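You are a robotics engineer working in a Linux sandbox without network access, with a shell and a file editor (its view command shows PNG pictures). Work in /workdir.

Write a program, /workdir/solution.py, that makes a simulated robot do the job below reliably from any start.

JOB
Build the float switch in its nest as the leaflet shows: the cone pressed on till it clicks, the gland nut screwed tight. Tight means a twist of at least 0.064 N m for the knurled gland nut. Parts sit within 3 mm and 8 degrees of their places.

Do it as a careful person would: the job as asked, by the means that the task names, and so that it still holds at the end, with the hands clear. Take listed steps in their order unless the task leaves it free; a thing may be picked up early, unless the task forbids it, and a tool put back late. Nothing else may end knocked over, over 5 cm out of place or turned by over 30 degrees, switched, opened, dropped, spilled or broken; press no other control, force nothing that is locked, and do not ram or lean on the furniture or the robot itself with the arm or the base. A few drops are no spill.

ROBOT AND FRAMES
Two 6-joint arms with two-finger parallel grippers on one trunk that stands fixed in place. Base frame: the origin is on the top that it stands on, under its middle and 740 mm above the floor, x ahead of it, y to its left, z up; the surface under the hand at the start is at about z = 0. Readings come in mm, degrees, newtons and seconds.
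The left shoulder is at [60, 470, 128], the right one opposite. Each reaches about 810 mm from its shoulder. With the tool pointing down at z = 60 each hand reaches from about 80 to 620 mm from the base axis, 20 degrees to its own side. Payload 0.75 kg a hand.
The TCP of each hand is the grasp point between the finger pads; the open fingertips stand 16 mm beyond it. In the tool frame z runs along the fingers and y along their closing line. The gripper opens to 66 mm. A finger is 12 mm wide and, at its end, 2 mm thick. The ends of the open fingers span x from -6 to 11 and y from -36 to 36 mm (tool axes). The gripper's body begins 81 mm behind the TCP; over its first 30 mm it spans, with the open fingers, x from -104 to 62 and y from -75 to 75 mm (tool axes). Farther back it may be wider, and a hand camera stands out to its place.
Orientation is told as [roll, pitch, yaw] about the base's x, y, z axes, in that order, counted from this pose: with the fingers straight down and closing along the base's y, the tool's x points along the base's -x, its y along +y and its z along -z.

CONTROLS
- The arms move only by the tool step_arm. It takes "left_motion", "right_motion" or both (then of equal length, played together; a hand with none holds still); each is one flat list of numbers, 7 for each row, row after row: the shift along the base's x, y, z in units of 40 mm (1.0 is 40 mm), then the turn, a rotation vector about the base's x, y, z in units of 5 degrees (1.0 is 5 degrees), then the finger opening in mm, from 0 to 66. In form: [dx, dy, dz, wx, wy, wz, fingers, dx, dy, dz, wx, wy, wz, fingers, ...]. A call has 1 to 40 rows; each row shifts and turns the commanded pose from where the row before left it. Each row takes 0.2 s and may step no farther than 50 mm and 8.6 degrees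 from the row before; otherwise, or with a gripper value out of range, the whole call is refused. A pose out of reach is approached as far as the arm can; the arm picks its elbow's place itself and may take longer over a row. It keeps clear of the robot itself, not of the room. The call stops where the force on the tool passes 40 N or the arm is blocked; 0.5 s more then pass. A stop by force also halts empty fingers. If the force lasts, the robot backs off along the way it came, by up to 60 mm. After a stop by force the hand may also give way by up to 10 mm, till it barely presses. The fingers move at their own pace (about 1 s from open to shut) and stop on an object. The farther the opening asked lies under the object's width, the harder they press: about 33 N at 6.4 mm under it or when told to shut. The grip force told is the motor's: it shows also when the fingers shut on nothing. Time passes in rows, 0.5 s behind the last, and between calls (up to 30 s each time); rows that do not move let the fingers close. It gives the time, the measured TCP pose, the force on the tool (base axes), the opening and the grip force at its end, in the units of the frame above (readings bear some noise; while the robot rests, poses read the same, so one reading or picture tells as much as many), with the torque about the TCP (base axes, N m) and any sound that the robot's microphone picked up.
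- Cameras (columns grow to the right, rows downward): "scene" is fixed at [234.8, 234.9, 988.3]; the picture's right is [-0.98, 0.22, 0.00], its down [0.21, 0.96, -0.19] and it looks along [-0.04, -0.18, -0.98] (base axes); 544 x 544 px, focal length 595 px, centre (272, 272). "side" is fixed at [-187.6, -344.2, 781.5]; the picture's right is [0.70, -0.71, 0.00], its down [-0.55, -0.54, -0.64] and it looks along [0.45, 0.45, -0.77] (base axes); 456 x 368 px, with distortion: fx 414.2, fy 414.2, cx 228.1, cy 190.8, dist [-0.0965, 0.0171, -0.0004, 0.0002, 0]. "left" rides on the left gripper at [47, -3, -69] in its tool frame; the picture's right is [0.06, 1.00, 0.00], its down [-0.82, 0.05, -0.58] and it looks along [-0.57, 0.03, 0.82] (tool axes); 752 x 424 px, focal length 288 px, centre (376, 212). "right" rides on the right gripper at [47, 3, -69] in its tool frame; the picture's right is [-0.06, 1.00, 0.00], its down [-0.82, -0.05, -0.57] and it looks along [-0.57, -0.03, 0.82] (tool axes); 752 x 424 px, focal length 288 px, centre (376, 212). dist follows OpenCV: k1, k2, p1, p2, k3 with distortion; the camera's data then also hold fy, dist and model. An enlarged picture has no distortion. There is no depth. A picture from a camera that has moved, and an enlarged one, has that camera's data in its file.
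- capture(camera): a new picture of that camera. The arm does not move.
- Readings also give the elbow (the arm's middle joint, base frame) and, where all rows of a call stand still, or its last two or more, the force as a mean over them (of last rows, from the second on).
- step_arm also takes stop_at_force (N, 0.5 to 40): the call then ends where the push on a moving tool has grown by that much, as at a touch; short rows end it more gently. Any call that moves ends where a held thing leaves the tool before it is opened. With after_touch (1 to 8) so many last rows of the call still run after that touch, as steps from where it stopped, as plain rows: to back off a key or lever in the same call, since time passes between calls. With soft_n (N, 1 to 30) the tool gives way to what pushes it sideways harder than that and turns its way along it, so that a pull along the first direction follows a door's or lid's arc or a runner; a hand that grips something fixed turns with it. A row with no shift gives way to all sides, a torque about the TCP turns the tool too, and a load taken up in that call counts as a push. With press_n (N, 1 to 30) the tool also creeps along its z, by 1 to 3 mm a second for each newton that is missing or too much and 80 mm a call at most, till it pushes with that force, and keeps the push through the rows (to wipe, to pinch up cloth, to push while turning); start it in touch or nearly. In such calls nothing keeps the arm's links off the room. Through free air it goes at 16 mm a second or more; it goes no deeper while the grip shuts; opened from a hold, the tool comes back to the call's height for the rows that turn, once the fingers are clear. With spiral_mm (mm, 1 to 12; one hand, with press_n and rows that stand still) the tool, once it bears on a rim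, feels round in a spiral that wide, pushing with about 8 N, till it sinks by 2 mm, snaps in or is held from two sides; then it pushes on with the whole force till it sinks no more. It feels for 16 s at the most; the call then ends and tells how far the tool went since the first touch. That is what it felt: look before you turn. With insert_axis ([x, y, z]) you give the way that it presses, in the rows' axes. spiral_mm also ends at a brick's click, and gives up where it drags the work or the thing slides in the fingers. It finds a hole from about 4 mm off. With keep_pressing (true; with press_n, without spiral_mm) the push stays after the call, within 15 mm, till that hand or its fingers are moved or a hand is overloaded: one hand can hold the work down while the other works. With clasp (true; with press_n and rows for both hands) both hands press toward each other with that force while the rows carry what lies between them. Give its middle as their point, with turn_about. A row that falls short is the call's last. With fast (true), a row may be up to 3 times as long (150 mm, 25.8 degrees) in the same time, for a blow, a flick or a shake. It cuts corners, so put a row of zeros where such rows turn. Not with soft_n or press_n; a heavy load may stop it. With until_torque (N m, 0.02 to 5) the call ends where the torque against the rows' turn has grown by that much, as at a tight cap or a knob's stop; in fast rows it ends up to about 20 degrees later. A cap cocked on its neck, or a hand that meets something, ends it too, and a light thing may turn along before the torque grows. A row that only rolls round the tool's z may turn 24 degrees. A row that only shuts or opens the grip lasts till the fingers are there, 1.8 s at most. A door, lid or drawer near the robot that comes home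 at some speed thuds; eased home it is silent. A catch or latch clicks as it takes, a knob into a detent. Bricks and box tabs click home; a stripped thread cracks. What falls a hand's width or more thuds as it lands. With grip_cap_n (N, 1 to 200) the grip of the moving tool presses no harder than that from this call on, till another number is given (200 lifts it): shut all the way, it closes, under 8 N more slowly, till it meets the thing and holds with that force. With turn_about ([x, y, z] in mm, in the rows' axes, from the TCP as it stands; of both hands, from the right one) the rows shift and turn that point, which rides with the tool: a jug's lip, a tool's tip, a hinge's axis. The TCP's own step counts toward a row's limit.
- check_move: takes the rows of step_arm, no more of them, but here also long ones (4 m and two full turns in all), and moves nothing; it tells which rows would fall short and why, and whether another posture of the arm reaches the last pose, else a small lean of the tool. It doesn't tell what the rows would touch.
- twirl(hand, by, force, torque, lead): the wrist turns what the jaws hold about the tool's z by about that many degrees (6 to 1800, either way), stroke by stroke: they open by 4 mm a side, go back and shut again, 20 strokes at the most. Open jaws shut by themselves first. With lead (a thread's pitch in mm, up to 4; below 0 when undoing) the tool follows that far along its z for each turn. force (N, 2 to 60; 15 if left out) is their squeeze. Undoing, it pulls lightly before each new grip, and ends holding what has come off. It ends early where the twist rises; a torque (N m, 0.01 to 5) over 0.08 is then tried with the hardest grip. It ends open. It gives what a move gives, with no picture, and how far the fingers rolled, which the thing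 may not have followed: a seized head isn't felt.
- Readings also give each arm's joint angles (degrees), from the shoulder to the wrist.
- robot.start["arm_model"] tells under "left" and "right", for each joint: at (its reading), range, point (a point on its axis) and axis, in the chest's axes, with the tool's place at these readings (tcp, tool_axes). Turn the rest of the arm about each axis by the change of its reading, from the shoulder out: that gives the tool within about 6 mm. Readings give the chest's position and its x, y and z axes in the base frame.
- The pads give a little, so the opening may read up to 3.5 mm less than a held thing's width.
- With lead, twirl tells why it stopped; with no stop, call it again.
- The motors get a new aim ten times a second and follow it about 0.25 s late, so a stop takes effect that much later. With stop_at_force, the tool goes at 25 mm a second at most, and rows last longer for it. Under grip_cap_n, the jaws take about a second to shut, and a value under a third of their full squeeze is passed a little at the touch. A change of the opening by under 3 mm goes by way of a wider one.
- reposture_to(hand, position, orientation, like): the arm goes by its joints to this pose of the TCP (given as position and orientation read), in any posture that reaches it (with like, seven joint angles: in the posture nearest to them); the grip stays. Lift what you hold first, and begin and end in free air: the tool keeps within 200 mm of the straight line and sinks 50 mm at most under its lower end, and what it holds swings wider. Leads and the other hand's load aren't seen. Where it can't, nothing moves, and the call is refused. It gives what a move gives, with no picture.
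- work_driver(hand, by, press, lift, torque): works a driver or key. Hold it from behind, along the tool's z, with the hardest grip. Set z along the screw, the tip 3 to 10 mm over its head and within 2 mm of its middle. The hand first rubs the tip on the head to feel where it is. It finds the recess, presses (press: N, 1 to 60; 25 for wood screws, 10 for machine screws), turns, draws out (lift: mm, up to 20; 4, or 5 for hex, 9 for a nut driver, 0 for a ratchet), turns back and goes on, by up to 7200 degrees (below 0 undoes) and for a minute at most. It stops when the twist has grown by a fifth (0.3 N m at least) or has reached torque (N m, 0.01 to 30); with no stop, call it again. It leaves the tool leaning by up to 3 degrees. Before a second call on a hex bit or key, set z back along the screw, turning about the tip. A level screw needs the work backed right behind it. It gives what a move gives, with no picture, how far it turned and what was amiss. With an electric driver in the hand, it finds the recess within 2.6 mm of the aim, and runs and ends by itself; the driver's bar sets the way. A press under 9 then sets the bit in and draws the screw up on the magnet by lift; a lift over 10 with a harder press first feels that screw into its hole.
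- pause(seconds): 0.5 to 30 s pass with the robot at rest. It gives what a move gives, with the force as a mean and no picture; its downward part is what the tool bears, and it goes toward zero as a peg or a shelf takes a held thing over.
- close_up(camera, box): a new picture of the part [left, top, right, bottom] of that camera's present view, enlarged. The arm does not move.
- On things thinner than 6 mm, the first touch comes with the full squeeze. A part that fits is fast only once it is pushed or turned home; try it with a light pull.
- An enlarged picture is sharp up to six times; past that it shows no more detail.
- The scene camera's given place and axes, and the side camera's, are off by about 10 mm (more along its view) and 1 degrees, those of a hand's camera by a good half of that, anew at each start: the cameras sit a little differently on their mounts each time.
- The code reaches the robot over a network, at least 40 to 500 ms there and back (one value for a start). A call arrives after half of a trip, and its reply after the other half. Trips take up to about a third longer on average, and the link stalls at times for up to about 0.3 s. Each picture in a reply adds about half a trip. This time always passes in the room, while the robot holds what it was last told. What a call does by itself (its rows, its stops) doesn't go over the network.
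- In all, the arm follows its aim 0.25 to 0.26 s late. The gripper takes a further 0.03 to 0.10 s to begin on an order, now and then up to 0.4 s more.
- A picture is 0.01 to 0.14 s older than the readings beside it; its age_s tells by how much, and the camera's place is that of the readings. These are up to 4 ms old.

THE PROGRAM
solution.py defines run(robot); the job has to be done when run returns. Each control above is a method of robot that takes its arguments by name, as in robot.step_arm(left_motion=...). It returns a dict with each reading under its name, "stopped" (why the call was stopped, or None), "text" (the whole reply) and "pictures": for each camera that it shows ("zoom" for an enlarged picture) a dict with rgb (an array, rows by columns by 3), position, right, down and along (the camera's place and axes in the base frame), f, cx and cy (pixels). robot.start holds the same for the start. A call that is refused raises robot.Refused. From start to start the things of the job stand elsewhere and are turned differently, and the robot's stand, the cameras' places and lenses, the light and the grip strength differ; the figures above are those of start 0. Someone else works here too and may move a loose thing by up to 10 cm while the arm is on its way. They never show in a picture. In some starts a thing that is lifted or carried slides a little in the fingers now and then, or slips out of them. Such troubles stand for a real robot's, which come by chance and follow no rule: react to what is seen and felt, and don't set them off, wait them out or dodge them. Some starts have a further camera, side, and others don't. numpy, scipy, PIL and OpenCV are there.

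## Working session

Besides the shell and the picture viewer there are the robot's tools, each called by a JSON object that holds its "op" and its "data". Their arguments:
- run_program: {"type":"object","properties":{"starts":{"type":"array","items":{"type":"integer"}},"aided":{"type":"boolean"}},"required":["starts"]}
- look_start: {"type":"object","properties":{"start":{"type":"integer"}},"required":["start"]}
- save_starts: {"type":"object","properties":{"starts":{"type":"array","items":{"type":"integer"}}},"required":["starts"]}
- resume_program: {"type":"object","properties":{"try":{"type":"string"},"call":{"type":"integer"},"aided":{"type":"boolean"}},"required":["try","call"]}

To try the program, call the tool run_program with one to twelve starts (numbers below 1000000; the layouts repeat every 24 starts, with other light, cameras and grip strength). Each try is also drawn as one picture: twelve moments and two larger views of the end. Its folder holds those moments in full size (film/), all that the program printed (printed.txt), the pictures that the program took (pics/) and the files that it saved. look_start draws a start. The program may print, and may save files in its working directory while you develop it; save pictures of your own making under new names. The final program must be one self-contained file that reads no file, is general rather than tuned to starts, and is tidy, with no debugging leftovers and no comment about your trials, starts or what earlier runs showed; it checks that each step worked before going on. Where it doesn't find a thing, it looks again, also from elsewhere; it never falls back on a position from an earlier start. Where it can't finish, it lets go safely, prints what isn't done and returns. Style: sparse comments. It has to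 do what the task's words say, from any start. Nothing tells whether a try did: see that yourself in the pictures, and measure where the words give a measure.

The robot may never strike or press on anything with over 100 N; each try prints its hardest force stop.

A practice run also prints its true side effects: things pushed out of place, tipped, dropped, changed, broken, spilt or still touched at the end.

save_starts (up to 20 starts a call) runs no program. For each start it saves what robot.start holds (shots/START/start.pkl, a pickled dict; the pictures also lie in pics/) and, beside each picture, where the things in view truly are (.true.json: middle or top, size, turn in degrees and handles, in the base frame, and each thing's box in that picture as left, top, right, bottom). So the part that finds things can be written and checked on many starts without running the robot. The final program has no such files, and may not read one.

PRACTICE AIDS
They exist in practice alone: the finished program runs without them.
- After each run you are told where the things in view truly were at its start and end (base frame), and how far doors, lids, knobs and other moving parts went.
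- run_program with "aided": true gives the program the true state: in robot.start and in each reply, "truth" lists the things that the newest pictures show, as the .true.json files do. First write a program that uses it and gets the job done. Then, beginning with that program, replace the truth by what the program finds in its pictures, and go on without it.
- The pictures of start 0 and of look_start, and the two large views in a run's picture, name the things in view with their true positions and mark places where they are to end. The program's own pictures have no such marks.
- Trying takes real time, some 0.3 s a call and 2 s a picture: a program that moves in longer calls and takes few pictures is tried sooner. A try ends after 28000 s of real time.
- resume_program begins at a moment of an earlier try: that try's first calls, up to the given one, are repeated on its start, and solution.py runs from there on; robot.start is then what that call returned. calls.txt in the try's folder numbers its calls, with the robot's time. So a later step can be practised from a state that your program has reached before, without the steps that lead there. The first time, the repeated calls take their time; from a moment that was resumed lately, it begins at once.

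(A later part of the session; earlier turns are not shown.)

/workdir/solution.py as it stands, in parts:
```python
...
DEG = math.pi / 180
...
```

```bash
cd /workdir; cat dev/f_calibrate.py dev/g_bench.py
```

```text
# ---------------------------------------------------------------- self-calibration

class Calibration:
    """Fits the cameras' places, the joints' zero offsets and the things' places to all sightings so far."""
    FLOOR = {"scene": (0.7, 0.7, 3, 0.01, 0.01, 0.005), "hand": (0.6, 0.6, 0.8, 0.005, 0.005, 0.005),
             "fingers": (0.2, 0.2, 0.4, 0.004, 0.004, 0.004)}

    def __init__(self, arms, pictures):
        self.arms = {arm.side: arm for arm in arms}
        self.told = {"scene": View.told_camera(pictures["scene"])}
        self.values, self.spreads, self.slots, self.sightings = np.zeros(0), np.zeros(0), {}, []
        self.add("scene", np.zeros(6), [10, 10, 15] + [1.0 * DEG] * 3)
        for arm in arms:
            self.told[arm.side] = arm.told.inv() @ View.told_camera(pictures[arm.side])
            self.add(arm.side, np.zeros(6), [5] * 3 + [0.6 * DEG] * 3)
            self.add((arm.side, "joints"), np.zeros(6), [2.0 * DEG] * 6)

    def add(self, key, values, spreads):
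        self.slots[key] = slice(len(self.values), len(self.values) + len(values))
        self.values, self.spreads = np.r_[self.values, values], np.r_[self.spreads, spreads]
        self.covariance = np.diag(self.spreads ** 2)

    def mount(self, eye):
        return self.told[eye].moved(self.values[self.slots[eye]])

    def camera(self, eye):
        return self.mount(eye) if eye == "scene" else self.arms[eye].pose @ self.mount(eye)

    def place(self, key):
        if key not in self.slots:
            return Pose()
        x, y, yaw = self.values[self.slots[key]]
        return upright((x, y, 0), yaw)

    def linearise(self, eye, q, key, relative):
        """A sighting's misfit, and how that changes with the values."""
        J = np.zeros((6, len(self.values)))
        tool = Pose()
        if q is not None:
            tool, axes, places = self.arms[eye].linkage.chain(q + self.values[self.slots[eye, "joints"]])
        camera = tool @ self.mount(eye)
        seen = camera @ relative
        J[:, self.slots[eye]] = np.block([[tool.R, np.cross(tool.R.T, seen.p - camera.p).T], [np.zeros((3, 3)), tool.R]])
        if q is not None:
            J[:, self.slots[eye, "joints"]] = np.hstack([np.cross(axes, seen.p - places), axes]).T
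        place = self.place(key)
        if key in self.slots:
            J[[0, 1, 5], self.slots[key]] = -np.eye(3)
        if key not in ("nest", "fingers"):
            place, J[5] = upright(place.p, seen.yaw), 0
        return place.to(seen), J

    def doubt(self, eye, key):
        """How far from its place (3 shifts, 3 turns) a thing may show in a camera."""
        q = None if eye == "scene" else self.arms[eye].q
        _, J = self.linearise(eye, q, key, self.camera(eye).inv() @ self.place(key))
        return np.sqrt(np.diag(J @ self.covariance @ J.T) + np.square(self.FLOOR["hand"]))

    def note(self, eye, key, view, found):
        """Adds a sighting. That of the fingers is made in the tool's frame."""
        kind = "scene" if eye == "scene" else "fingers" if key == "fingers" else "hand"
        if key not in self.slots and key not in ("fingers", "mast"):
            self.add(key, [*found.pose.p[:2], found.pose.yaw], [np.inf] * 3)
        noise = np.linalg.inv(found.information + np.diag([1e-4] * 3 + [1.0] * 3)) + np.diag(np.square(self.FLOOR[kind]))
        q = self.arms[eye].q if kind == "hand" else None
        self.sightings.append((eye, q, key, view.camera.inv() @ found.pose, np.linalg.inv(noise)))
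        for step in range(5):
            H, pull = np.diag(self.spreads ** -2.0 + 1e-9), -self.values / self.spreads ** 2
            for k, (*sighting, weight) in enumerate(self.sightings):
                misfit, J = self.linearise(*sighting)
                if step or k + 1 < len(self.sightings):
                    weight = weight / (1 + misfit @ weight @ misfit / 20)
                H += J.T @ weight @ J
                pull -= J.T @ weight @ misfit
            self.covariance = np.linalg.inv(H)
            self.values = self.values + self.covariance @ pull
        for side, arm in self.arms.items():
            arm.offsets = self.values[self.slots[side, "joints"]]


# ---------------------------------------------------------------- the bench: looking at it and moving over it

def cube(middle, half):
    return middle + half * np.array([(x, y, z) for x in (-1, 1) for y in (-1, 1) for z in (-1, 1)], float)


class Bench:
    PARKINGS = (0, 35, -35, 60)

    def __init__(self, robot):
        self.robot = robot
        self.arms = {side: Arm(robot, side) for side in ("left", "right")}
        self.pictures = robot.start["pictures"]
        self.calibration = Calibration(self.arms.values(), self.pictures)
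        self.gains, self.loose, self.built = {}, {}, {}
        self.fixed = [(0, 0, 50, 45), (0, 0, 45, 60), (0, 0, 35, 100)]
        for arm in self.arms.values():
            x, y, _ = arm.linkage.shoulder
            self.fixed += [(x, y, 108, 25), (x, y, 80, 170), (x - 120, y, 85, 85)]
        self.overview = self.pictures["scene"]
        self.leaflet = None

    # -- what stands where

    def place(self, name):
        if name in self.built:
            return self.calibration.place("nest") @ self.built[name]
        return self.calibration.place(self.loose.get(name, name))

    def posts(self, without=()):
        posts = []
        for name in {*self.loose, *self.built} - {*without}:
            x, y, z = self.place(name).p
            sizes = {"nest": [(74, 10), (37, 20)], "rest": [(31, 14)]}.get(name) or [PARTS[name][1:3]]
            posts += [(x, y, radius, z + height) for radius, height in sizes]
        return posts

    def hand_balls(self, arm, gap=None, load=None):
        balls = hand_balls(arm.opening if gap is None else gap)
        name, hold = load or (arm.held, arm.hold)
        if name:
            part = PARTS[name]
            size = min(part.radius, part.height / 2 + 2, 15)
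            ring = [(part.radius - size) * np.array([math.cos(a), math.sin(a)]) for a in np.arange(8) * math.pi / 4]
            centres = hold([(*xy, z) for xy in ring for z in (size - 2, part.height / 2)])
            balls = np.vstack([balls, np.column_stack([centres, np.full(len(centres), size)])])
        return balls

    def arm_balls(self, arm):
        return arm.linkage.balls(arm.stance[None], self.hand_balls(arm))[0][0]

    def other(self, arm):
        return self.arms["left" if arm.side == "right" else "right"]

    def room(self, arm, gap=None, load=None, without=(), alone=False):
        other = np.zeros((0, 4)) if alone else self.arm_balls(self.other(arm))
        return Room(arm.linkage, self.hand_balls(arm, gap, load), self.fixed, self.posts(without), self.leaflet, other)

    # -- moving

    def travel(self, arm, goal, without=(), comfort=50):
        room = self.room(arm, without=without)
        start, end = arm.stance, arm.linkage.stance(goal)
        corners, clear = room.route(start, end, comfort)
        if clear < min(4, room.clearance([start, end]).min() - 3):
            raise Failed(f"there is no clear way for the {arm.side} arm")
        stopped = arm.glide(arm.path(corners, goal))["stopped"]
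        if stopped:
            raise Failed(f"the {arm.side} arm was stopped on its way ({stopped})")

    def park(self, arm, inward=0):
        """Folds an arm up beside the bench, out of the cameras' and the other arm's way."""
        bearing = -math.copysign(DEG, arm.linkage.shoulder[1]) * inward
        stances = np.array([(bearing + b * DEG, radius, z, roll * DEG, 0) for b in (0, -15, 15, -30, 30)
                            for radius, z in ((250, 280), (250, 340)) for roll in (0, -90, 90)])
        merit = np.minimum(self.room(arm, alone=True).clearance(stances), 70) - 0.5 * np.arange(len(stances))
        goal = arm.linkage.pose(stances[np.argmax(merit)])
        if norm(goal.p - arm.pose.p) > 30:
            self.travel(arm, goal, comfort=70)

    # -- looking

    def view_of(self, eye, picture):
        view = View(picture, self.calibration.camera(eye), self.gains.get(eye))
        self.gains[eye] = view.gain
        return view

    def view(self, eye, around=None):
        """A new picture; enlarged round some points, if they are given."""
        if around is not None:
            whole = self.view_of(eye, self.pictures[eye])
            uv = np.clip(whole.project(around), 0, whole.size)
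            share = max(*np.ptp(uv, axis=0) / whole.size, 0.2 if eye == "scene" else 0.36)
        if around is None or share > 0.85:
            reply = self.robot.capture(camera=eye)
            picture = self.pictures[eye] = reply["pictures"][eye]
            self.gains.pop(eye, None)
        else:
            half = whole.size * share / 2
            middle = np.clip((uv.min(0) + uv.max(0)) / 2, half, whole.size - half)
            reply = self.robot.close_up(camera=eye, box=[int(v) for v in (*middle - half, *middle + half)])
            picture = reply["pictures"]["zoom"]
        if eye in self.arms:
            self.arms[eye].read_pose(View.told_camera(picture) @ self.calibration.told[eye].inv())
        return self.view_of(eye, picture)

    def hiders(self, eye, name, near):
        """The known things that may stand between a camera and the named thing."""
        things = [(SHAPES[n], self.place(n)) for n in {*self.loose, *self.built, "mast"} - {name, "rest"}
                  if norm(self.place(n).p - near) < 130]
        if eye in self.arms:
            arm = self.arms[eye]
            things.append((fingers(arm.gap), arm.pose))
            if arm.held and arm.held != name:
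                things.append((SHAPES[arm.held], arm.pose @ arm.hold))
        return things

    def blind(self, eye, view):
        """Marks where a picture shows the robot or the leaflet."""
        mask = np.zeros(view.image.shape[:2], np.uint8)
        foot, axis, radius = POLE
        balls = [(*foot + axis * t, radius) for t in range(-60, 600, 12)]
        balls += [(x, y, z, 0.9 * r) for x, y, r, h in self.fixed for z in (h / 4, h * 0.6)]
        balls += [ball for arm in self.arms.values() if arm.side != eye for ball in self.arm_balls(arm) + [0, 0, 0, 12]]
        for *centre, radius in balls:
            if view.camera.inv()(centre)[2] > radius:
                cv2.circle(mask, [int(v) for v in view.project(centre)], int(radius * view.scale(centre)), 1, -1)
        corners = [self.leaflet(leaflet_face(np.linspace(-214, 214, 12), np.linspace(-8, 310, 12)))]
        corners.append(self.leaflet(LEAFLET.corners))
        outlines = [np.vstack(corners)]
        if eye in self.arms:
            outlines += [self.arms[eye].pose(solid.corners) for solid in fingers(self.arms[eye].gap)]
        for points in outlines:
            points = points[view.camera.inv()(points)[:, 2] > 5]
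            if len(points) > 2:
                cv2.fillConvexPoly(mask, cv2.convexHull(view.project(points).astype(np.int32)), 1)
        return mask

    def identify(self, eye, view, name, guess, doubt):
        """Fits a thing near a guess; gives nothing unless it shows clearly."""
        hiders = self.hiders(eye, name, guess.p)
        pose, score = locate(view, SHAPES[name], guess, min(2.5 * doubt[:2].max() + 6, 70), hiders)
        if score < 0.25:
            return None
        spread = np.r_[2 + doubt[2] / 2, 2 + doubt[2] / 2, doubt[2:] + [0.3, 0.003, 0.003, 0]]
        yaws = [0]
        if name in ("nest", "carrier", "rest"):
            spread[5] = max(spread[5], 0.03) if doubt[5] < 0.2 else 0.15
            yaws = [0] if doubt[5] < 0.2 else np.arange(0, math.pi, math.pi / 8)
        found = max((fit(view, SHAPES[name], pose.moved(np.r_[np.zeros(5), yaw]), spread, hiders, 80) for yaw in yaws),
                    key=lambda f: f.support)
        return found if found.support > 0.3 and found.count >= 20 else None

    def sight(self, eye, name, margin=10):
        """Looks at a loose thing where it is thought to be, learns from that, and gives its pose as seen."""
        guess, doubt = self.place(name), self.calibration.doubt(eye, self.loose[name])
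        size = (75, 75, 12) if name == "nest" else (PARTS[name].radius,) * 2 + (PARTS[name].height / 2,)
        view = self.view(eye, cube(guess.p + UP * size[2], np.array(size) + margin + 2 * doubt[:3]))
        found = self.identify(eye, view, name, guess, doubt + [margin / 3, margin / 3, 0, 0, 0, 0])
        if found:
            self.calibration.note(eye, self.loose[name], view, found)
            return self.calibration.camera(eye) @ view.camera.inv() @ found.pose

    def sight_fingers(self, arm, picture=None):
        if picture is None:
            view = self.view(arm.side, arm.pose(cube(np.array([2, 0, 0]), np.array([12, arm.gap / 2 + 8, 18]))))
        else:
            view = self.view_of(arm.side, picture)
        view.camera = self.calibration.mount(arm.side)
        slot = self.calibration.slots[arm.side]
        spread = np.sqrt(np.diag(self.calibration.covariance)[slot]) + np.array([0.5] * 3 + [0.002] * 3)
        found = fit(view, fingers(arm.gap), Pose(), spread, tries=200)
        if found.support > 0.45:
            self.calibration.note(arm.side, "fingers", view, found)
        return found.support > 0.45

    def sight_mast(self):
        doubt = self.calibration.doubt("scene", "mast")
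        view = self.view("scene", cube(UP * 20, 70 + 1.5 * doubt[0]))
        top = [([Lathe("black", [(0, 46), (44, 46), (36, 100), (0, 100)])], Pose())]
        guesses = [Pose((x, y, 0)) for x in np.arange(-2, 3) * doubt[0] for y in np.arange(-2, 3) * doubt[1]]
        found = max((fit(view, SHAPES["mast"], guess, [8, 8, 3, 0.01, 0.01, 0.01], [(s, guess) for s, _ in top])
                     for guess in guesses), key=lambda f: f.support)
        if found.support > 0.35:
            self.calibration.note("scene", "mast", view, found)

    def sight_leaflet(self):
        self.leaflet, score = find_leaflet(self.view_of("scene", self.overview))
        if score < 0.3:
            self.leaflet = Pose((0, 0, -1000))

    def search(self, eye, names):
        """Looks for things in one wide picture, and makes sure of each in an enlarged one."""
        view = self.view(eye)
        if eye == "scene":
            self.overview = self.pictures[eye]
        blind = self.blind(eye, view)
        for name in (n for n in BLOBS if n in names and n not in self.loose):
            taken = np.array(self.posts()).reshape(-1, 4)
            view.camera = self.calibration.camera(eye)
            spots = [(p, score) for p, score in blobs(view, *BLOBS[name], blind)
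                     if (np.hypot(*(taken[:, :2] - p[:2]).T) > np.minimum(taken[:, 2], 50)).all()]
            for spot, score in spots[:4]:
                close = self.view(eye, cube(spot + UP * BLOBS[name][1], 1.2 * BLOBS[name][3] + 20))
                doubt = np.array([3, 3, 3, 0.01, 0.01, 1.0])
                rivals = [name] + [n for n in ("cup", "cone") if name in ("cup", "cone") and n != name]
                fits = [(self.identify(eye, close, n, Pose(spot), doubt), n) for n in rivals]
                found, seen = max(fits, key=lambda f: f[0].support if f[0] else 0)
                if found and seen not in self.loose and seen not in self.built:
                    self.loose[seen] = seen if seen == "nest" else (seen, len(self.calibration.sightings))
                    self.calibration.note(eye, self.loose[seen], close, found)
                if name in self.loose:
                    break
```

```bash
cd /workdir; cat dev/h_job.py dev/z_debug.py dev/build.py dev/lib.py dev/vs.py
```

```text
# ---------------------------------------------------------------- the job

YAWS = np.arange(36) * 10 * DEG
LEANS = np.array([0, 12, -12, 24, -24, 34, -34]) * DEG


def grip_pose(name, place, yaw, lean):
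    tips = PARTS[name].tips + 4 * abs(math.sin(lean))
    return pointing_down(place.p + UP * tips, yaw, lean) @ Pose((0 if name == "nut" else -1.5, 0, -16))


class Job:
    def __init__(self, robot):
        self.robot, self.bench = robot, Bench(robot)
        self.practised = set()

    # -- getting to know the bench

    def begin(self):
        bench = self.bench
        bench.sight_mast()
        bench.sight_leaflet()
        for arm in bench.arms.values():
            bench.sight_fingers(arm, bench.pictures[arm.side])
        self.survey(BLOBS, {"nest", *PARTS})

    def survey(self, names, needed):
        bench = self.bench
        for inward in bench.PARKINGS:
            for arm in sorted(bench.arms.values(), key=lambda a: -bench.room(a).clearance(a.stance)[0]):
                bench.park(arm, inward)
            bench.search("scene", names)
            if needed <= {*bench.loose}:
                return
        raise Failed(f"{', '.join(needed - {*bench.loose})} not found")

    def practise(self, arm):
        """Looks at the nest from three sides, which shows the errors of this arm's joints and camera."""
        bench, taken = self.bench, []
        bench.park(bench.other(arm))
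        for attempt in range(6):
            far = (140, 105, 105, 170, 130, 200)[attempt]
            poses = [pointing_down(bench.place("nest").p + UP * 10, yaw, lean) @ Pose((-5, 0, -far))
                     for yaw in YAWS for lean in LEANS]
            stances = np.array([arm.linkage.stance(pose) for pose in poses])
            clear = bench.room(arm).clearance(stances)
            novelty = np.min([abs(wrap(stances[:, 3] - s[3])) + 2 * abs(stances[:, 4] - s[4]) for s in taken] or [0], 0)
            merit = np.minimum(clear, 35 if taken else 60) + 12 * np.minimum(novelty, 2) - 20 * abs(stances[:, 4])
            k = np.argmax(np.where(clear > 15, merit, clear - 100))
            bench.travel(arm, poses[k], comfort=50 if taken else 70)
            if not taken:
                bench.sight_fingers(arm)
            if bench.sight(arm.side, "nest", 3):
                taken.append(stances[k])
            if len(taken) == 3:
                self.practised.add(arm.side)
                bench.sight_leaflet()
                return
        raise Failed(f"the {arm.side} hand's camera doesn't make out the nest")

    # -- choosing a grip

    def clearances(self, arm, name, poses, rises, without, load=None):
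        """The least clearance of each pose on its way straight up."""
        room = self.bench.room(arm, PARTS[name].opening, load or (None, None), without, alone=True)
        stances = np.array([arm.linkage.stance(pose) for pose in poses])
        return np.min([room.clearance(stances + [0, 0, rise, 0, 0]) for rise in rises], 0)

    def pick_clearances(self, arm, name, place, lean):
        poses = [grip_pose(name, place, yaw, lean) for yaw in YAWS]
        within = ["nest"] if place.p[2] > 4 else []
        return self.clearances(arm, name, poses, (0, 12, 25, 50), [name, *within])

    def seat(self, name):
        return self.bench.place("nest").shifted(UP * PARTS[name].seat)

    def fit_clearances(self, arm, name, lean):
        poses = [grip_pose(name, self.seat(name), yaw, lean) for yaw in YAWS]
        rise = self.hover(name) - PARTS[name].seat
        return self.clearances(arm, name, poses, (0, rise / 2, rise), [name, "nest", *self.bench.built])

    def hover(self, name):
        """A height of the part's foot that clears what is built."""
        return max([20] + [PARTS[n].seat + PARTS[n].height for n in self.bench.built]) + 14

    def choose(self, name):
        """The arm, yaw and lean that leave most room both at the part and at the nest."""
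        place, options = self.bench.place(name), []
        for arm in self.bench.arms.values():
            for lean in LEANS[:1 if name in ("cone", "nut") else None]:
                pick, fit_in = self.pick_clearances(arm, name, place, lean), self.fit_clearances(arm, name, lean)
                if name == "carrier":
                    steps = round((self.bench.place("nest").yaw - place.yaw) / (10 * DEG))
                    fit_in = np.maximum(np.roll(fit_in, -steps), np.roll(fit_in, 18 - steps))
                else:
                    fit_in = fit_in.max()
                room = np.minimum(pick, fit_in)
                merit = np.minimum(room, 30) + 0.05 * pick - 30 * abs(lean) + 2 * (arm.side in self.practised)
                k = np.argmax(merit)
                options.append((merit[k], room[k], arm.side, YAWS[k], lean))
        _, room, side, yaw, lean = max(options)
        return room, self.bench.arms[side], yaw, lean

    # -- picking

    def pick(self, arm, name, yaw, lean):
        bench, part = self.bench, PARTS[name]
        arm.opening = part.opening
        over = UP * (part.height - part.tips)
        place = bench.place(name)
        bench.travel(arm, grip_pose(name, place, yaw, lean).shifted(over + UP * 28))
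        for rise, margin in ((6, 20), (0, 4)):
            place = bench.sight(arm.side, name, margin)
            if not place:
                raise Failed(f"the {part.title} isn't where it was")
            goal = grip_pose(name, place, yaw, lean)
            if rise:
                arm.settle(goal.shifted(over + UP * rise), 0.8)
        arm.settle(goal.shifted(over + UP * 3), 0.6)
        arm.straight(goal, 5)
        arm.settle(goal, 0.7)
        arm.set_fingers(0)
        log('gripped', name, arm.gap, 'miss', arm.pose.to(goal))
        if not part.width - 5 < arm.gap < part.width + 2:
            raise Failed(f"the {part.title} isn't in the fingers")
        hold = arm.pose.inv() @ upright(place.p, place.yaw)
        arm.held, arm.hold = name, hold.shifted([0, -hold(UP * part.tips)[1], 0])
        del bench.loose[name]
        arm.straight(arm.pose.shifted(UP * 25), 8)

    # -- fitting

    def feel_hold(self, arm, view):
        """Measures how the part lies in the fingers."""
        name, part = arm.held, PARTS[arm.held]
        if name == "ball":
            return True
        tool, seen = arm.pose, view.camera
        hiders = [(solids, tool.inv() @ pose) for solids, pose in self.bench.hiders(arm.side, name, tool.p)]
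        view.camera = tool.inv() @ seen
        found = fit(view, SHAPES[name], arm.hold, [2, 0.7, 2, 0.012, 0.04, 0.02], hiders, 80)
        view.camera = seen
        log('hold', name, arm.hold.to(found.pose)/[1,1,1,DEG,DEG,DEG], found.support)
        if found.support > 0.3:
            arm.hold = found.pose
        return found.support > 0.3

    def take_aim(self, arm, target, learn):
        """Looks at the held part and at what it goes into. Gives the seat's pose as this arm sees it."""
        bench, part, eye = self.bench, PARTS[arm.held], arm.side
        foot = (arm.pose @ arm.hold).p
        around = np.vstack([cube(foot + UP * part.height / 2, np.array([part.radius + 6] * 2 + [part.height / 2])),
                            cube(target.p * [1, 1, 0] + UP * (10 if learn else part.mouth), np.array([45, 45, 8]))])
        view = bench.view(eye, around)
        onto = bench.place(part.onto)
        shift = target.p - self.seat(arm.held).p
        found = fit(view, SHAPES[part.onto], onto.shifted(shift), [2.5, 2.5, 1.0, 0.006, 0.006, 0.01],
                    bench.hiders(eye, part.onto, onto.p), 80)
        log('onto', part.onto, onto.to(found.pose)/[1,1,1,DEG,DEG,DEG], found.support)
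        self.feel_hold(arm, view)
        if found.support > 0.3:
            mouth = found.pose(UP * (part.mouth - onto.p[2]))
            return Pose(mouth + UP * (part.seat - part.mouth), target.R)
        return target

    def bring(self, arm):
        """Carries the held part over its seat and lines it up there. Gives the seat's pose."""
        bench, name, part = self.bench, arm.held, PARTS[arm.held]
        seat = self.seat(name)
        yaws = seat.yaw + np.array([0, math.pi]) if name == "carrier" else YAWS
        poses = [upright(seat.p, yaw) @ arm.hold.inv() for yaw in yaws]
        rise = self.hover(name) - part.seat
        clear = self.clearances(arm, name, poses, (0, rise / 2, rise), ["nest", *bench.built])
        rolls = np.array([arm.linkage.stance(pose)[3] for pose in poses])
        target = upright(seat.p, yaws[np.argmax(np.minimum(clear, 45) - 2 * abs(rolls - arm.stance[3]))])
        bench.travel(arm, target.shifted(UP * rise) @ arm.hold.inv())
        arm.settle(target.shifted(UP * rise) @ arm.hold.inv(), 1.5)
        target = self.take_aim(arm, target, True)
        for attempt in range(4):
            above = UP * (part.mouth - part.seat + 3)
            if attempt == 0 and name == "guide":
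                arm.settle(target.shifted(UP * rise) @ arm.hold.inv(), 1.0)
            arm.settle(target.shifted(above) @ arm.hold.inv(), 0.4)
            target = self.take_aim(arm, target, False)
            miss = (arm.pose @ arm.hold).to(target.shifted(above))
            log('miss', miss/[1,1,1,DEG,DEG,DEG])
            if norm(miss[:2]) < 0.6 and norm(miss[3:5]) < 1.5 * DEG:
                break
        return target

    def let_go(self, arm, rise):
        part = PARTS[arm.held]
        arm.set_fingers(min(part.width + 5, 66))
        arm.held = None
        arm.straight(arm.pose.shifted(UP * rise), 6)

    def fit_in(self, arm):
        bench, name, part = self.bench, arm.held, PARTS[arm.held]
        target = self.bring(arm)
        depth = {"ball": part.mouth - part.seat - 3, "nut": 7}.get(name, 0)
        goal = target.shifted(UP * depth) @ arm.hold.inv()
        r = arm.straight(goal, 2.5)
        log('in', name, arm.pose.to(goal)/[1,1,1,DEG,DEG,DEG], arm.force, arm.gap)
        if name == 'cone':
            for k in range(6):
                r = arm.straight(arm.pose.shifted(-UP*4), 1.5)
                log('press', arm.pose.to(goal)/[1,1,1,DEG,DEG,DEG], arm.force, arm.gap)
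                if r['stopped'] or 'click' in r['text']: break
        if name == 'nut':
            log(arm.stance)
            for k in range(2):
                r = arm.read(self.robot.twirl(hand=arm.side, by=1800, force=15, torque=0.08, lead=1.5))
                log(r['text'], arm.pose.to(goal)/[1,1,1,DEG,DEG,DEG])
        self.let_go(arm, part.height - part.tips + 20)
        bench.built[name] = upright(UP * part.seat)
        view = bench.view(arm.side, cube(target.p + UP * part.height / 2, part.radius + 15))
        found = fit(view, SHAPES[name], target, [2, 2, 3, 0.03, 0.03, 0.05], bench.hiders(arm.side, name, target.p), 80)
        log('placed', name, target.to(found.pose)/[1,1,1,DEG,DEG,DEG], found.support)

    def run(self):
        self.begin()
        for name in PARTS:
            room, arm, yaw, lean = self.choose(name)
            if arm.side not in self.practised:
                self.practise(arm)
                room, arm, yaw, lean = self.choose(name)
            log('==', name, room, arm.side, yaw/DEG, lean/DEG, arm.offsets/DEG)
            self.bench.park(self.bench.other(arm))
            self.pick(arm, name, yaw, lean)
            self.fit_in(arm)


def run(robot):
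    Job(robot).run()
import pickle, time, os
np.set_printoptions(precision=2, suppress=True, linewidth=200)
_out = open('log.txt', 'w', buffering=1)
def _p(*a): print(*a, file=_out)
_fit, _locate, _n = fit, locate, [0]
def _name(solids): return next((k for k, v in SHAPES.items() if v is solids), 'fingers')
_last = {}
def _flush():
    if _last:
        view = _last['view']; im = np.clip(view.image[:, :, ::-1], 0, 255).astype(np.uint8).copy(); y = 14
        for k, (solids, r, hiders, sc) in _last['fits'].items():
            for u in visible_edges(view, solids, r.pose, hiders, 6.0)[1]:
                x0, y0 = int(round(u[0])), int(round(u[1])); im[y0:y0 + 1, x0:x0 + 1] = (0, 255, 255) if r.support > .3 else (255, 0, 255)
            t = f"{k} sup {r.support:.2f} n {r.count} loc {sc:.2f}"
            cv2.putText(im, t, (4, y), 0, .55, (255, 255, 255), 1); y += 17
            _p(f"   [{_last['n']}] {t} at {r.pose.p} tilt {r.pose.R[:2, 2] / DEG} yaw {r.pose.yaw / DEG:.0f}")
        cv2.putText(im, str(_last['n']), (im.shape[1] - 50, 20), 0, .7, (0, 255, 255), 2)
        cv2.imwrite(f"v{_last['n']:03d}.jpg", im, [1, 92]); _last.clear()
def _enter(view):
    if _last.get('view') is not view:
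        _flush(); _n[0] += 1; _last.update(view=view, fits={}, n=_n[0], sc={})
def locate(view, solids, guess, reach, hiders=()):
    _enter(view); p, s = _locate(view, solids, guess, reach, hiders); k = _name(solids); _last['sc'][k] = s
    _last['fits'].setdefault(k, (solids, Fit(p), hiders, s)); return p, s
def fit(view, solids, guess, spread, hiders=(), tries=40):
    _enter(view); r = _fit(view, solids, guess, spread, hiders, tries); k = _name(solids)
    if k not in _last['fits'] or r.support >= _last['fits'][k][1].support: _last['fits'][k] = (solids, r, hiders, _last['sc'].get(k, 0))
    return r
def log(*a): _flush(); _p(*a)
_send = Arm.send
def send(self, rows, **o):
    _flush(); r = _send(self, rows, **o)
    extra = [l for l in r['text'].split('\n') if not l.startswith(('left_', 'right_', 'chest', 'clock', 'left joints allow', 'right joints allow'))]
    if r['stopped'] or extra: _p('   >>', r['stopped'], extra)
    return r
Arm.send = send
import glob,sys
parts=sorted(glob.glob('/workdir/dev/[a-h]_*.py'))+['/workdir/dev/'+a for a in sys.argv[1:]]
open('/workdir/solution.py','w').write('\n\n\n'.join(open(p).read().strip('\n') for p in parts)+'\n')
import glob,sys
sys.path.insert(0,'/workdir/dev')
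from u import *
for f in sorted(glob.glob('/workdir/dev/[a-h]_*.py')): exec(compile(open(f).read(),f,'exec'))
np.set_printoptions(precision=2,suppress=True,linewidth=200)
def draw(view,things,hiders=(),im=None,col=(0,255,255),k=1,sp=5.0):
    if im is None: im=cv2.resize(np.clip(view.image[:,:,::-1],0,255).astype(np.uint8),None,fx=k,fy=k,interpolation=cv2.INTER_CUBIC)
    for i,(s,p) in enumerate(things):
        e=visible_edges(view,s,p,list(hiders)+[t for j,t in enumerate(things) if j!=i],sp)
        for u in e[1]:
            x,y=ip((u+.5)*k-.5); im[max(y,0):y+1+(k>1),max(x,0):x+1+(k>1)]=col
    return im
import sys,glob,cv2
sys.path.insert(0,'/workdir/dev')
from u import *
d=glob.glob(f'/workdir/runs/{sys.argv[1]}')[-1] if '*' in sys.argv[1] else '/workdir/runs/'+sys.argv[1]
sel=[]
for a in sys.argv[2].split(','):
    sel+=list(range(int(a.split('-')[0]),int(a.split('-')[-1])+1))
ims=[cv2.imread(f'{d}/v{k:03d}.jpg') for k in sel if os.path.exists(f'{d}/v{k:03d}.jpg')]
sheet(ims,int(sys.argv[3]) if len(sys.argv)>3 else 4,int(sys.argv[4]) if len(sys.argv)>4 else 376,'/workdir/pics/a.png')
```

View /workdir/start0/pics/000_scene.png

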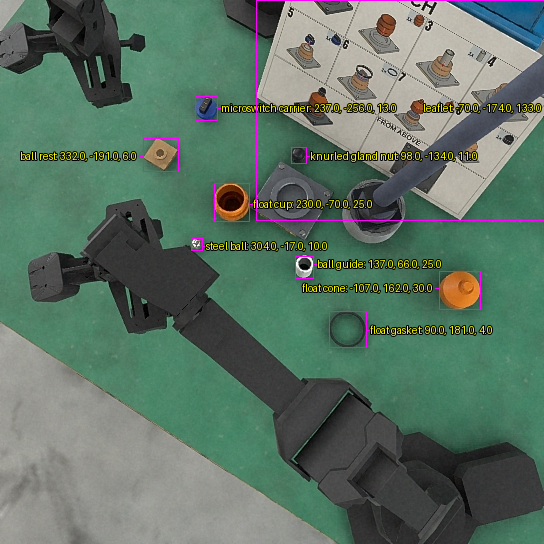

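```bash
cd /workdir; cat dev/u.py; ls runs/014_start23 | head -30; ls pics | head -50; tail -40 runs/014_start23/log.txt; tail -20 runs/014_start23/calls.txt; cat runs/014_start23/printed.txt | tail -30
```

```text
import cv2,pickle,numpy as np,json,glob,os
def proj(c,P):
    d=np.array(P,float)-c['position']; z=d@np.array(c['along']); x=d@np.array(c['right'])/z; y=d@np.array(c['down'])/z
    if 'dist' in c:
        k=c['dist']; r2=x*x+y*y; s=1+k[0]*r2+k[1]*r2*r2; x,y=x*s,y*s
    return np.stack([c['cx']+c['f']*x,c['cy']+c['f']*y],-1)
def ip(p): return tuple(int(round(v)) for v in p)
def start(i): return pickle.load(open(f'/workdir/shots/{i}/start.pkl','rb'))
def truth(i):
    T={}
    for f in glob.glob(f'/workdir/shots/{i}/pics/*.true.json'):
        for t in json.load(open(f))['things']: T[t['name']]=t
    return T
def load(f):
    c=json.load(open(f[:-4]+'.json'))
    for k in ('position','right','down','along'): c[k]=np.array(c[k],float)
    c['rgb']=cv2.imread(f)[:,:,::-1].copy()
    return c
def sheet(ims,cols,w,path):
    ims=[cv2.resize(i,(w,int(round(i.shape[0]*w/i.shape[1]))),interpolation=cv2.INTER_AREA if i.shape[1]>w else cv2.INTER_CUBIC) for i in ims]
    rows=[]
    for k in range(0,len(ims),cols):
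        r=ims[k:k+cols]; h=max(i.shape[0] for i in r)
        r=[np.pad(i,((0,h-i.shape[0]),(0,0),(0,0))) for i in r]
        r+= [np.zeros((h,w,3),np.uint8)]*(cols-len(r))
        rows.append(np.hstack(r))
    cv2.imwrite(path,np.vstack(rows))
def last(n=0): return sorted(glob.glob('/workdir/runs/*'))[-1-n]
calls.txt
film
film.png
log.txt
pics
printed.txt
solution.py
v001.jpg
v002.jpg
v003.jpg
v004.jpg
v005.jpg
v006.jpg
v007.jpg
v008.jpg
v009.jpg
v010.jpg
v011.jpg
v012.jpg
v013.jpg
v014.jpg
v015.jpg
v016.jpg
v017.jpg
v018.jpg
v019.jpg
v020.jpg
v021.jpg
v022.jpg
v023.jpg
a.png
b.png
leaf.png
m0.png
m1.png
parts.png
left_elbow: [86.9, 341.0, 404.1]
right_position: [317.7, -467.9, 295.4]
right_orientation: [0.9, -3.3, 2.8]
right_force: [0.2, -0.9, -0.1]
right_mean force: [0.13, -0.01, -0.02]
right_moment: [0.0, 0.0, 0.0]
right_finger_gap: 43.4
right_gripper_force: 0.0
right_joint angles: [-0.4, -20.0, 0.0, 97.6, 1.1, 99.2, -3.0]
right_elbow: [13.0, -470.0, 430.0]
chest position: [0.0, 0.0, 128.0]
chest axes: [[1.0, 0.0, 0.0], [0.0, 1.0, 0.0], [0.0, 0.0, 1.0]]
fingers rolled: 288.0
strokes: 4 [  -0.84    1.66   13.33   -3.95   -0.52 -119.32]
clock: 585.8
left_position: [152.5, 58.8, 110.0]
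left_orientation: [0.7, 2.2, -142.2]
left_force: [-0.6, 1.2, -1.0]
left_mean force: [-0.51, 2.04, -0.47]
left_moment: [-0.06, 0.01, -0.01]
left_finger_gap: 65.6
left_gripper_force: 0.0
left_joint angles: [78.4, 15.4, 0.0, 92.4, -2.4, 72.5, -63.1]
left_elbow: [88.0, 336.0, 401.1]
right_position: [317.6, -467.9, 295.4]
right_orientation: [0.9, -3.3, 2.8]
right_force: [0.5, 0.9, -0.5]
right_mean force: [0.09, 0.14, 0.09]
right_moment: [0.0, -0.01, 0.01]
right_finger_gap: 43.4
right_gripper_force: 0.1
right_joint angles: [-0.4, -20.0, 0.0, 97.6, 1.1, 99.2, -3.0]
right_elbow: [13.0, -470.0, 430.0]
chest position: [0.0, 0.0, 128.0]
chest axes: [[1.0, 0.0, 0.0], [0.0, 1.0, 0.0], [0.0, 0.0, 1.0]]
fingers rolled: 21.0
strokes: 2
stopped: the twist at the wrist rose to the torque asked for [ -0.03   3.62  14.15   4.03   0.11 156.52]
   [84] nut sup 0.44 n 99 loc 0.00 at [145.68  68.44 109.58] tilt [0.32 0.62] yaw -10
placed nut [-1.61 -0.29  6.65 -0.62  0.32  0.  ] 0.44021302157873393
260 438.7 s step_arm
261 440.6 s step_arm
262 442.5 s step_arm
263 447.1 s step_arm
264 448.4 s step_arm
265 449.7 s step_arm
266 450.1 s close_up
267 452.0 s step_arm
268 453.3 s step_arm
269 454.6 s step_arm
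270 455.9 s step_arm
271 457.2 s step_arm
272 458.5 s step_arm
273 458.9 s close_up
274 460.9 s step_arm
275 524.4 s twirl
276 585.8 s twirl
277 587.9 s step_arm
278 590.5 s step_arm
279 590.9 s close_up
```

View /workdir/pics/leaf.png

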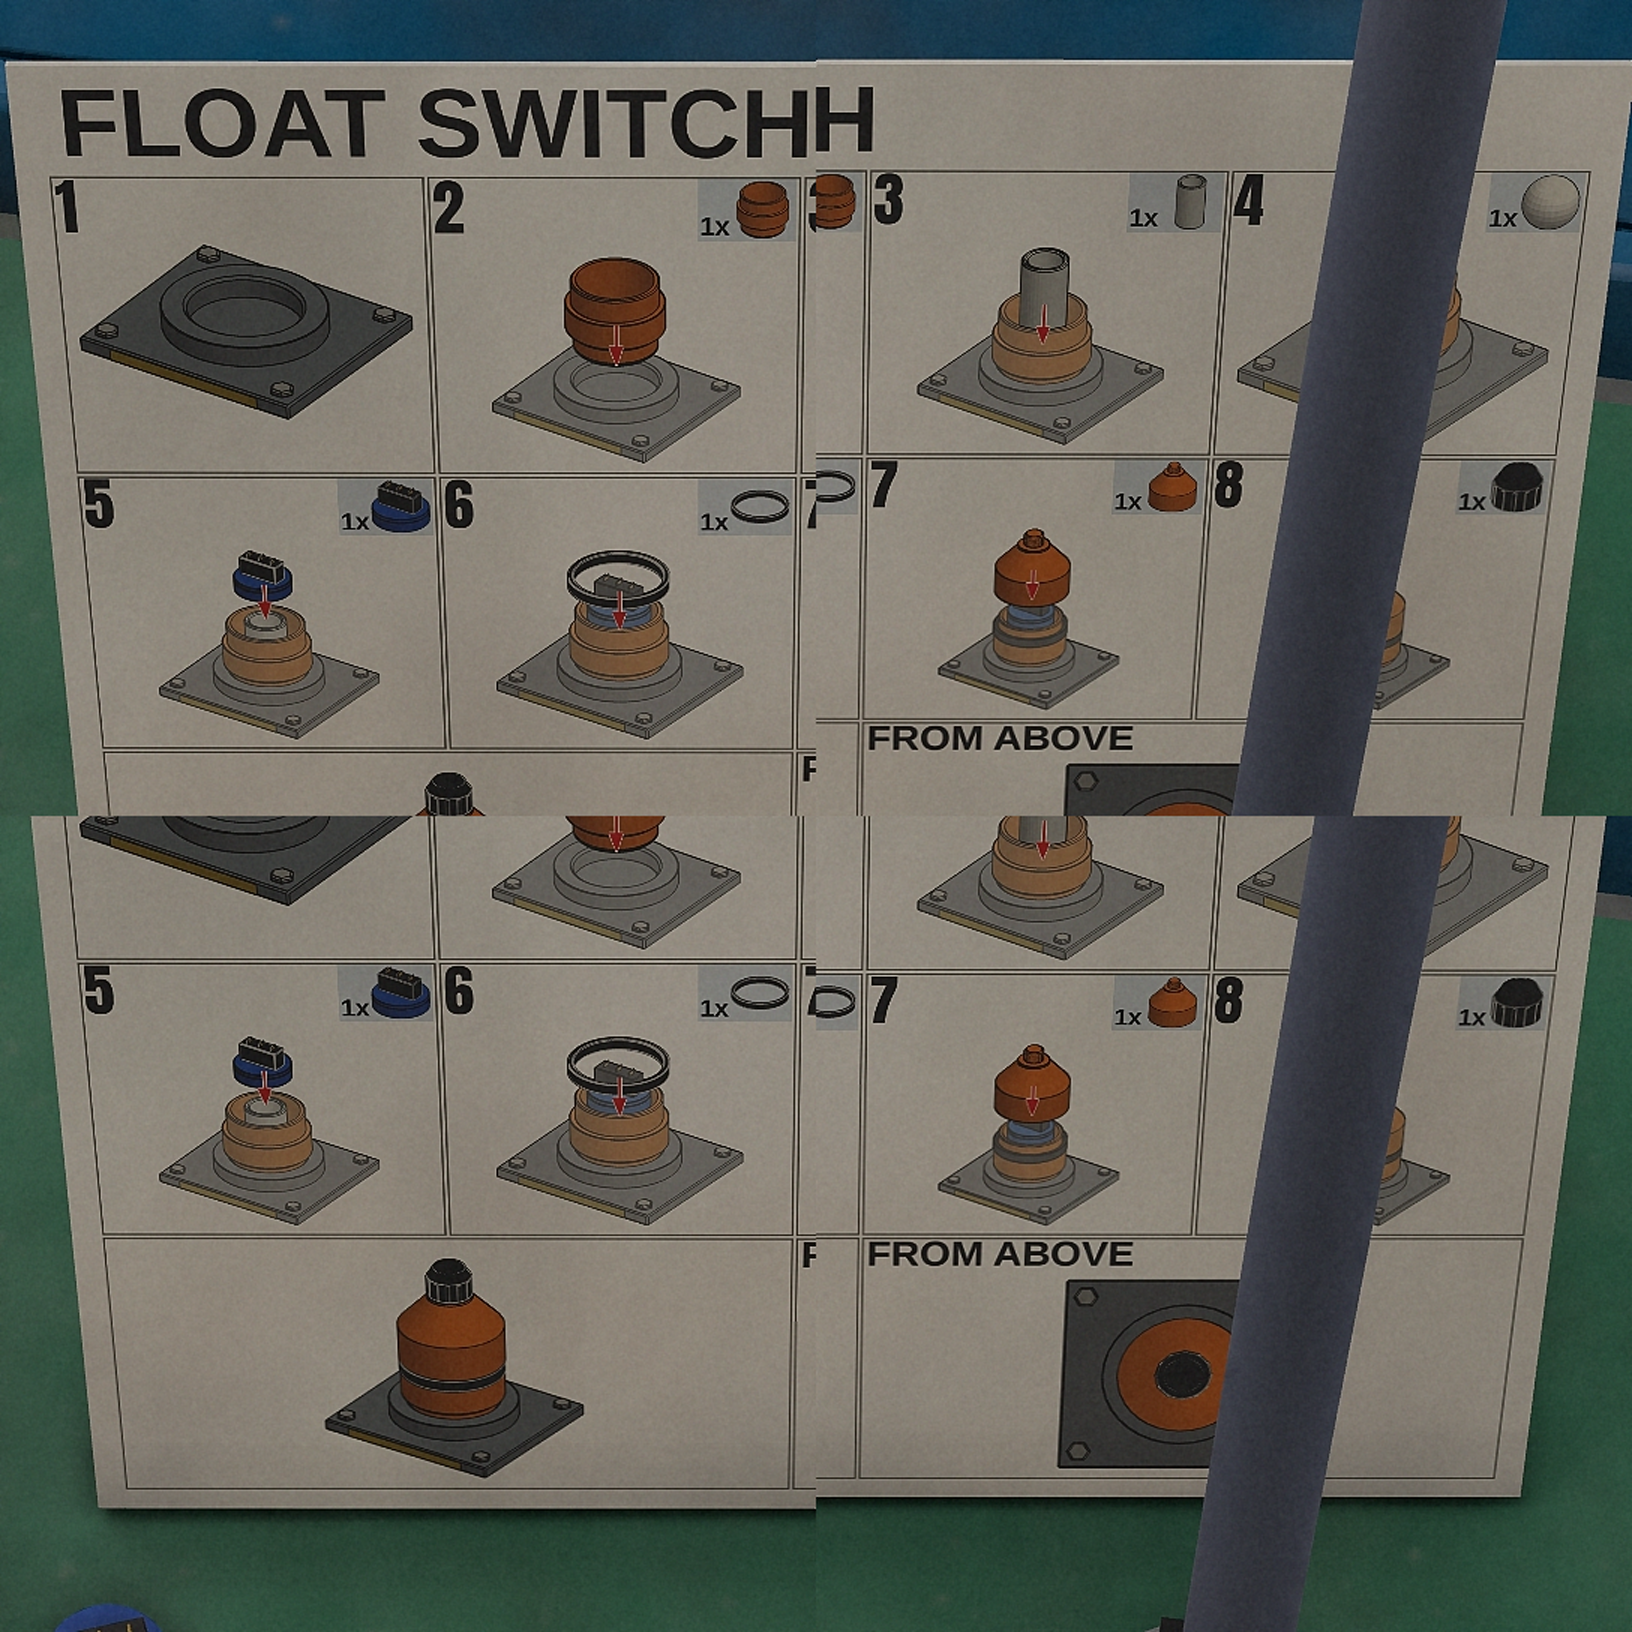

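```bash
cd /workdir; python3 dev/vs.py 014_start23 78-84 3 500; grep -n -A40 "== nut" runs/014_start23/log.txt | cut -c1-220 | head -70
```

```text
166:== nut 29.96349334716797 left 29.999999999999996 0.0 [ 1.09  1.04  0.66 -3.29  1.22 -3.39]
167-   [78] nut sup 0.36 n 71 loc 0.78 at [213.79 149.49   0.37] tilt [0.   0.03] yaw 0
168-   [79] nut sup 0.37 n 152 loc 0.76 at [213.17 149.34   1.62] tilt [ 0.16 -0.17] yaw 0
169-gripped nut 23.5 miss [ 0.89 -0.56  0.96 -0.01  0.    0.  ]
170-   [80] cone sup 0.82 n 166 loc 0.00 at [146.91  68.66  51.15] tilt [-0.03 -0.01] yaw 90
171-onto cone [ 0.74 -0.51  1.15  0.01 -0.03 -0.  ] 0.8168895057543624
172-   [81] nut sup 0.55 n 92 loc 0.00 at [-0.32  0.01 18.44] tilt [1.29 0.05] yaw -150
173-hold nut [ 0.1   0.03 -0.61 -0.18 -1.51 -0.01] 0.5495284210503666
174-   [82] cone sup 0.56 n 141 loc 0.00 at [147.12  68.67  52.94] tilt [0.17 0.06] yaw 90
175-onto cone [ 0.95 -0.5   2.94 -0.06  0.17  0.  ] 0.561881647085043
176-   [83] nut sup 0.45 n 83 loc 0.00 at [-0.35 -0.02 18.21] tilt [ 2.41 -0.  ] yaw -150
177-hold nut [-0.04 -0.03 -0.22 -0.05 -1.12 -0.01] 0.4499023658166106
178-miss [-0.12  0.28 -0.4  -0.43  1.01 -0.05]
179-in nut [ 1.04  0.93 -0.58  0.05  0.04 -0.13] [ 1.4 -5.7  9.2] 23.4
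180-[ -1.36 411.27 128.73   1.71   0.04]
181-clock: 524.4
182-left_position: [153.3, 60.8, 110.9]
183-left_orientation: [-1.1, 1.7, 133.7]
184-left_force: [0.6, -2.2, 2.1]
185-left_mean force: [-0.29, -1.36, 2.45]
186-left_moment: [0.19, -0.04, 0.0]
187-left_finger_gap: 66.0
188-left_gripper_force: 0.1
189-left_joint angles: [78.0, 14.3, 0.0, 93.9, -2.0, 71.0, -147.7]
190-left_elbow: [86.9, 341.0, 404.1]
191-right_position: [317.7, -467.9, 295.4]
192-right_orientation: [0.9, -3.3, 2.8]
193-right_force: [0.2, -0.9, -0.1]
194-right_mean force: [0.13, -0.01, -0.02]
195-right_moment: [0.0, 0.0, 0.0]
196-right_finger_gap: 43.4
197-right_gripper_force: 0.0
198-right_joint angles: [-0.4, -20.0, 0.0, 97.6, 1.1, 99.2, -3.0]
199-right_elbow: [13.0, -470.0, 430.0]
200-chest position: [0.0, 0.0, 128.0]
201-chest axes: [[1.0, 0.0, 0.0], [0.0, 1.0, 0.0], [0.0, 0.0, 1.0]]
202-fingers rolled: 288.0
203-strokes: 4 [  -0.84    1.66   13.33   -3.95   -0.52 -119.32]
204-clock: 585.8
205-left_position: [152.5, 58.8, 110.0]
206-left_orientation: [0.7, 2.2, -142.2]
```

View /workdir/pics/a.png

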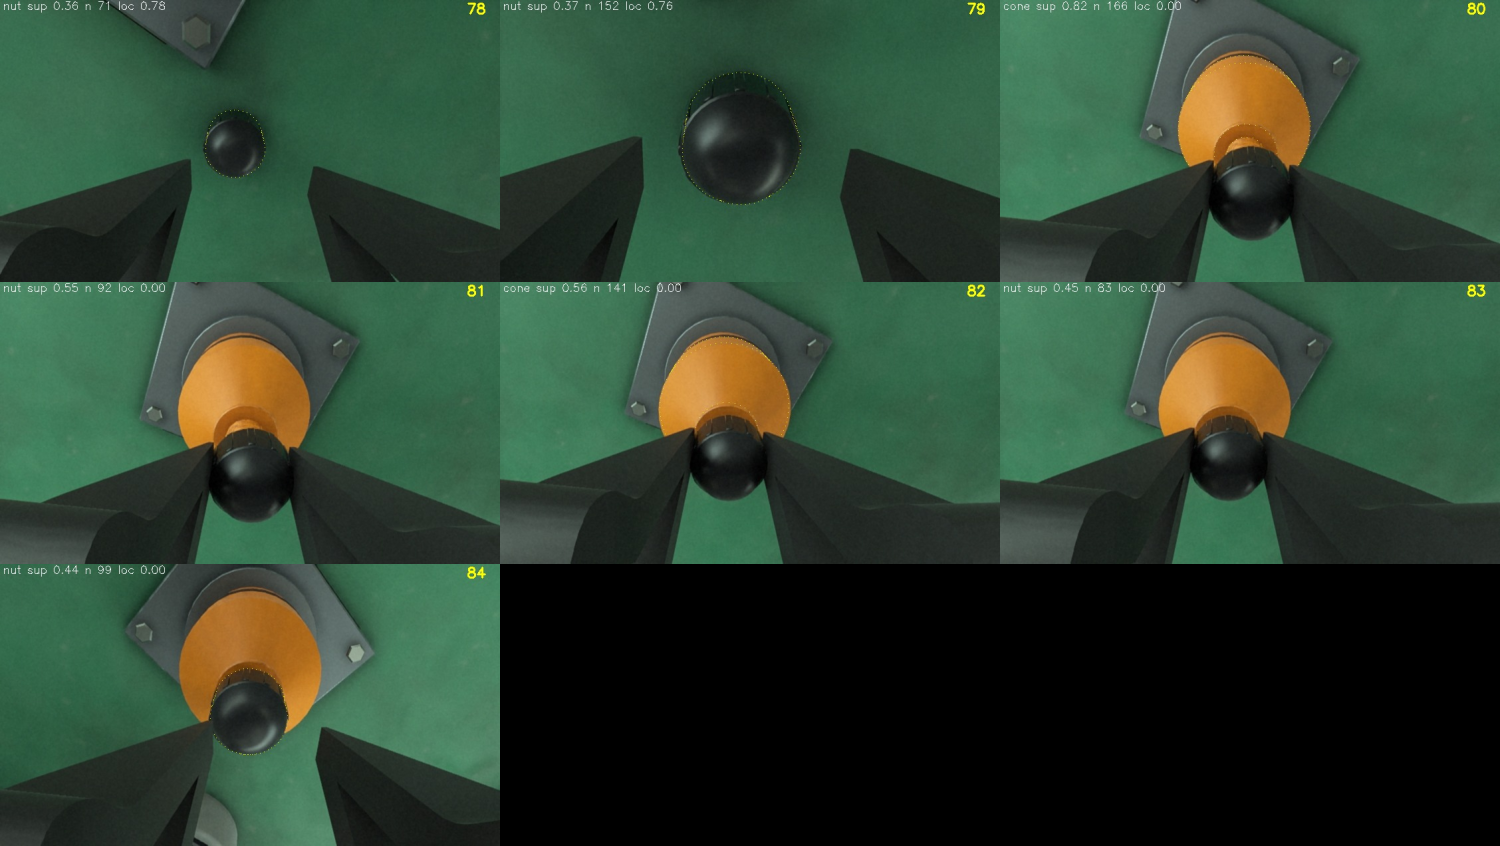

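```bash
cd /workdir; cat > dev/n_base.py <<'EOF'
import numpy as np, math, cv2
from scipy.spatial.transform import Rotation
np.set_printoptions(precision=2, suppress=True, linewidth=200)
DOWN = np.diag([-1.0, 1.0, -1.0]); DEG=math.pi/180
out=open('log.txt','w',buffering=1)
def P(*a): print(*a,file=out)
class H:
    def __init__(s,robot,side='left'):
        s.robot=robot; s.side=side; s.r=robot.start; s.op=0
        s.z=s.R[:,2].copy()
    @property
    def R(s): return Rotation.from_euler('xyz',s.r[s.side+'_orientation'],degrees=True).as_matrix()@DOWN
    @property
    def p(s): return np.array(s.r[s.side+'_position'])
    @property
    def roll(s): return s.r[s.side+'_joint angles'][6]
    def show(s,tag):
        r=s.r; k=s.side
        extra=[l for l in r['text'].split('\n') if not l.startswith(('left_','right_','chest','clock','left joints allow','right joints allow'))]
        P(f"{tag:10s} t {r['clock']:.1f} p",s.p,'o',np.array(r[k+'_orientation']),'roll',s.roll,'F',np.array(r.get(k+'_mean force',r[k+'_force'])),'M',np.array(r[k+'_moment']),'gap',r[k+'_finger_gap'],r[k+'_gripper_force'],extra or '')
    def go(s,rows,tag='',**o):
        m=[]
        for dz,ang in rows: m+=[*(s.z*dz/40),*(s.z*ang/5),s.op]
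        s.r=s.robot.step_arm(**{s.side+'_motion':[float(v) for v in m]},**o); s.show(tag); return s.r
    def truth(s,cam=None):
        r=s.robot.capture(camera=cam or s.side)
        T=r.get('truth')
        if isinstance(T,dict): T=T.get('things',T)
        P('   truth',[(t['name'].split()[-1],t.get('middle') or t.get('top'),t.get('turn')) if isinstance(t,dict) else t for t in (T or []) if not isinstance(t,dict) or t['name'].split()[-1] in('nut','cone','cup','carrier')])
        return r
EOF
cat > dev/n1.py <<'EOF'
def run(robot):
    h=H(robot); h.show('start')
    r=robot.capture(camera='left'); P(str(r.get('truth'))[:1500])
    for k in range(6):
        h.go([(1,0),(0,0),(0,0)],'down')
    h.truth()
    for stroke in range(4):
        while h.roll>-140:
            h.go([(20/360*1.5,20)]*2+[(0,0)]*2,'turn')
        h.truth()
        h.op=32; h.go([(0,0)]*3,'open')
        h.truth()
        h.go([(0,-20)]*14+[(0,0)],'back')
        h.op=0; h.go([(0,0)]*3,'shut')
        h.truth()
EOF
cat dev/n_base.py dev/n1.py > solution.py; head -c 700 shots/23/pics/000_scene.true.json
```

```text
{"time_s": 0.0, "things": [{"name": "float cup", "centre": [110.0, -56.0, 25.0], "size": [59.0, 59.0, 50.0], "yaw": 130.0, "tilt": 0, "foot_top_z": [0.0, 50.0], "box": [158, 276, 196, 314]}, {"name": "ball guide", "centre": [161.0, 285.0, 25.0], "size": [28.0, 28.0, 50.0], "yaw": -83.0, "tilt": 0, "foot_top_z": [0.0, 50.0], "box": [329, 150, 349, 177]}, {"name": "steel ball", "centre": [192.0, -115.0, 10.0], "size": [20.0, 20.0, 20.0], "yaw": -170.0, "tilt": 0, "foot_top_z": [0.0, 20.0], "box": [185, 351, 197, 364]}, {"name": "microswitch carrier", "centre": [281.0, 21.0, 13.0], "size": [38.0, 38.0, 25.0], "yaw": 50.0, "tilt": 0, "foot_top_z": [0.0, 25.0], "box": [277, 319, 301, 343]},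 {"nam
```

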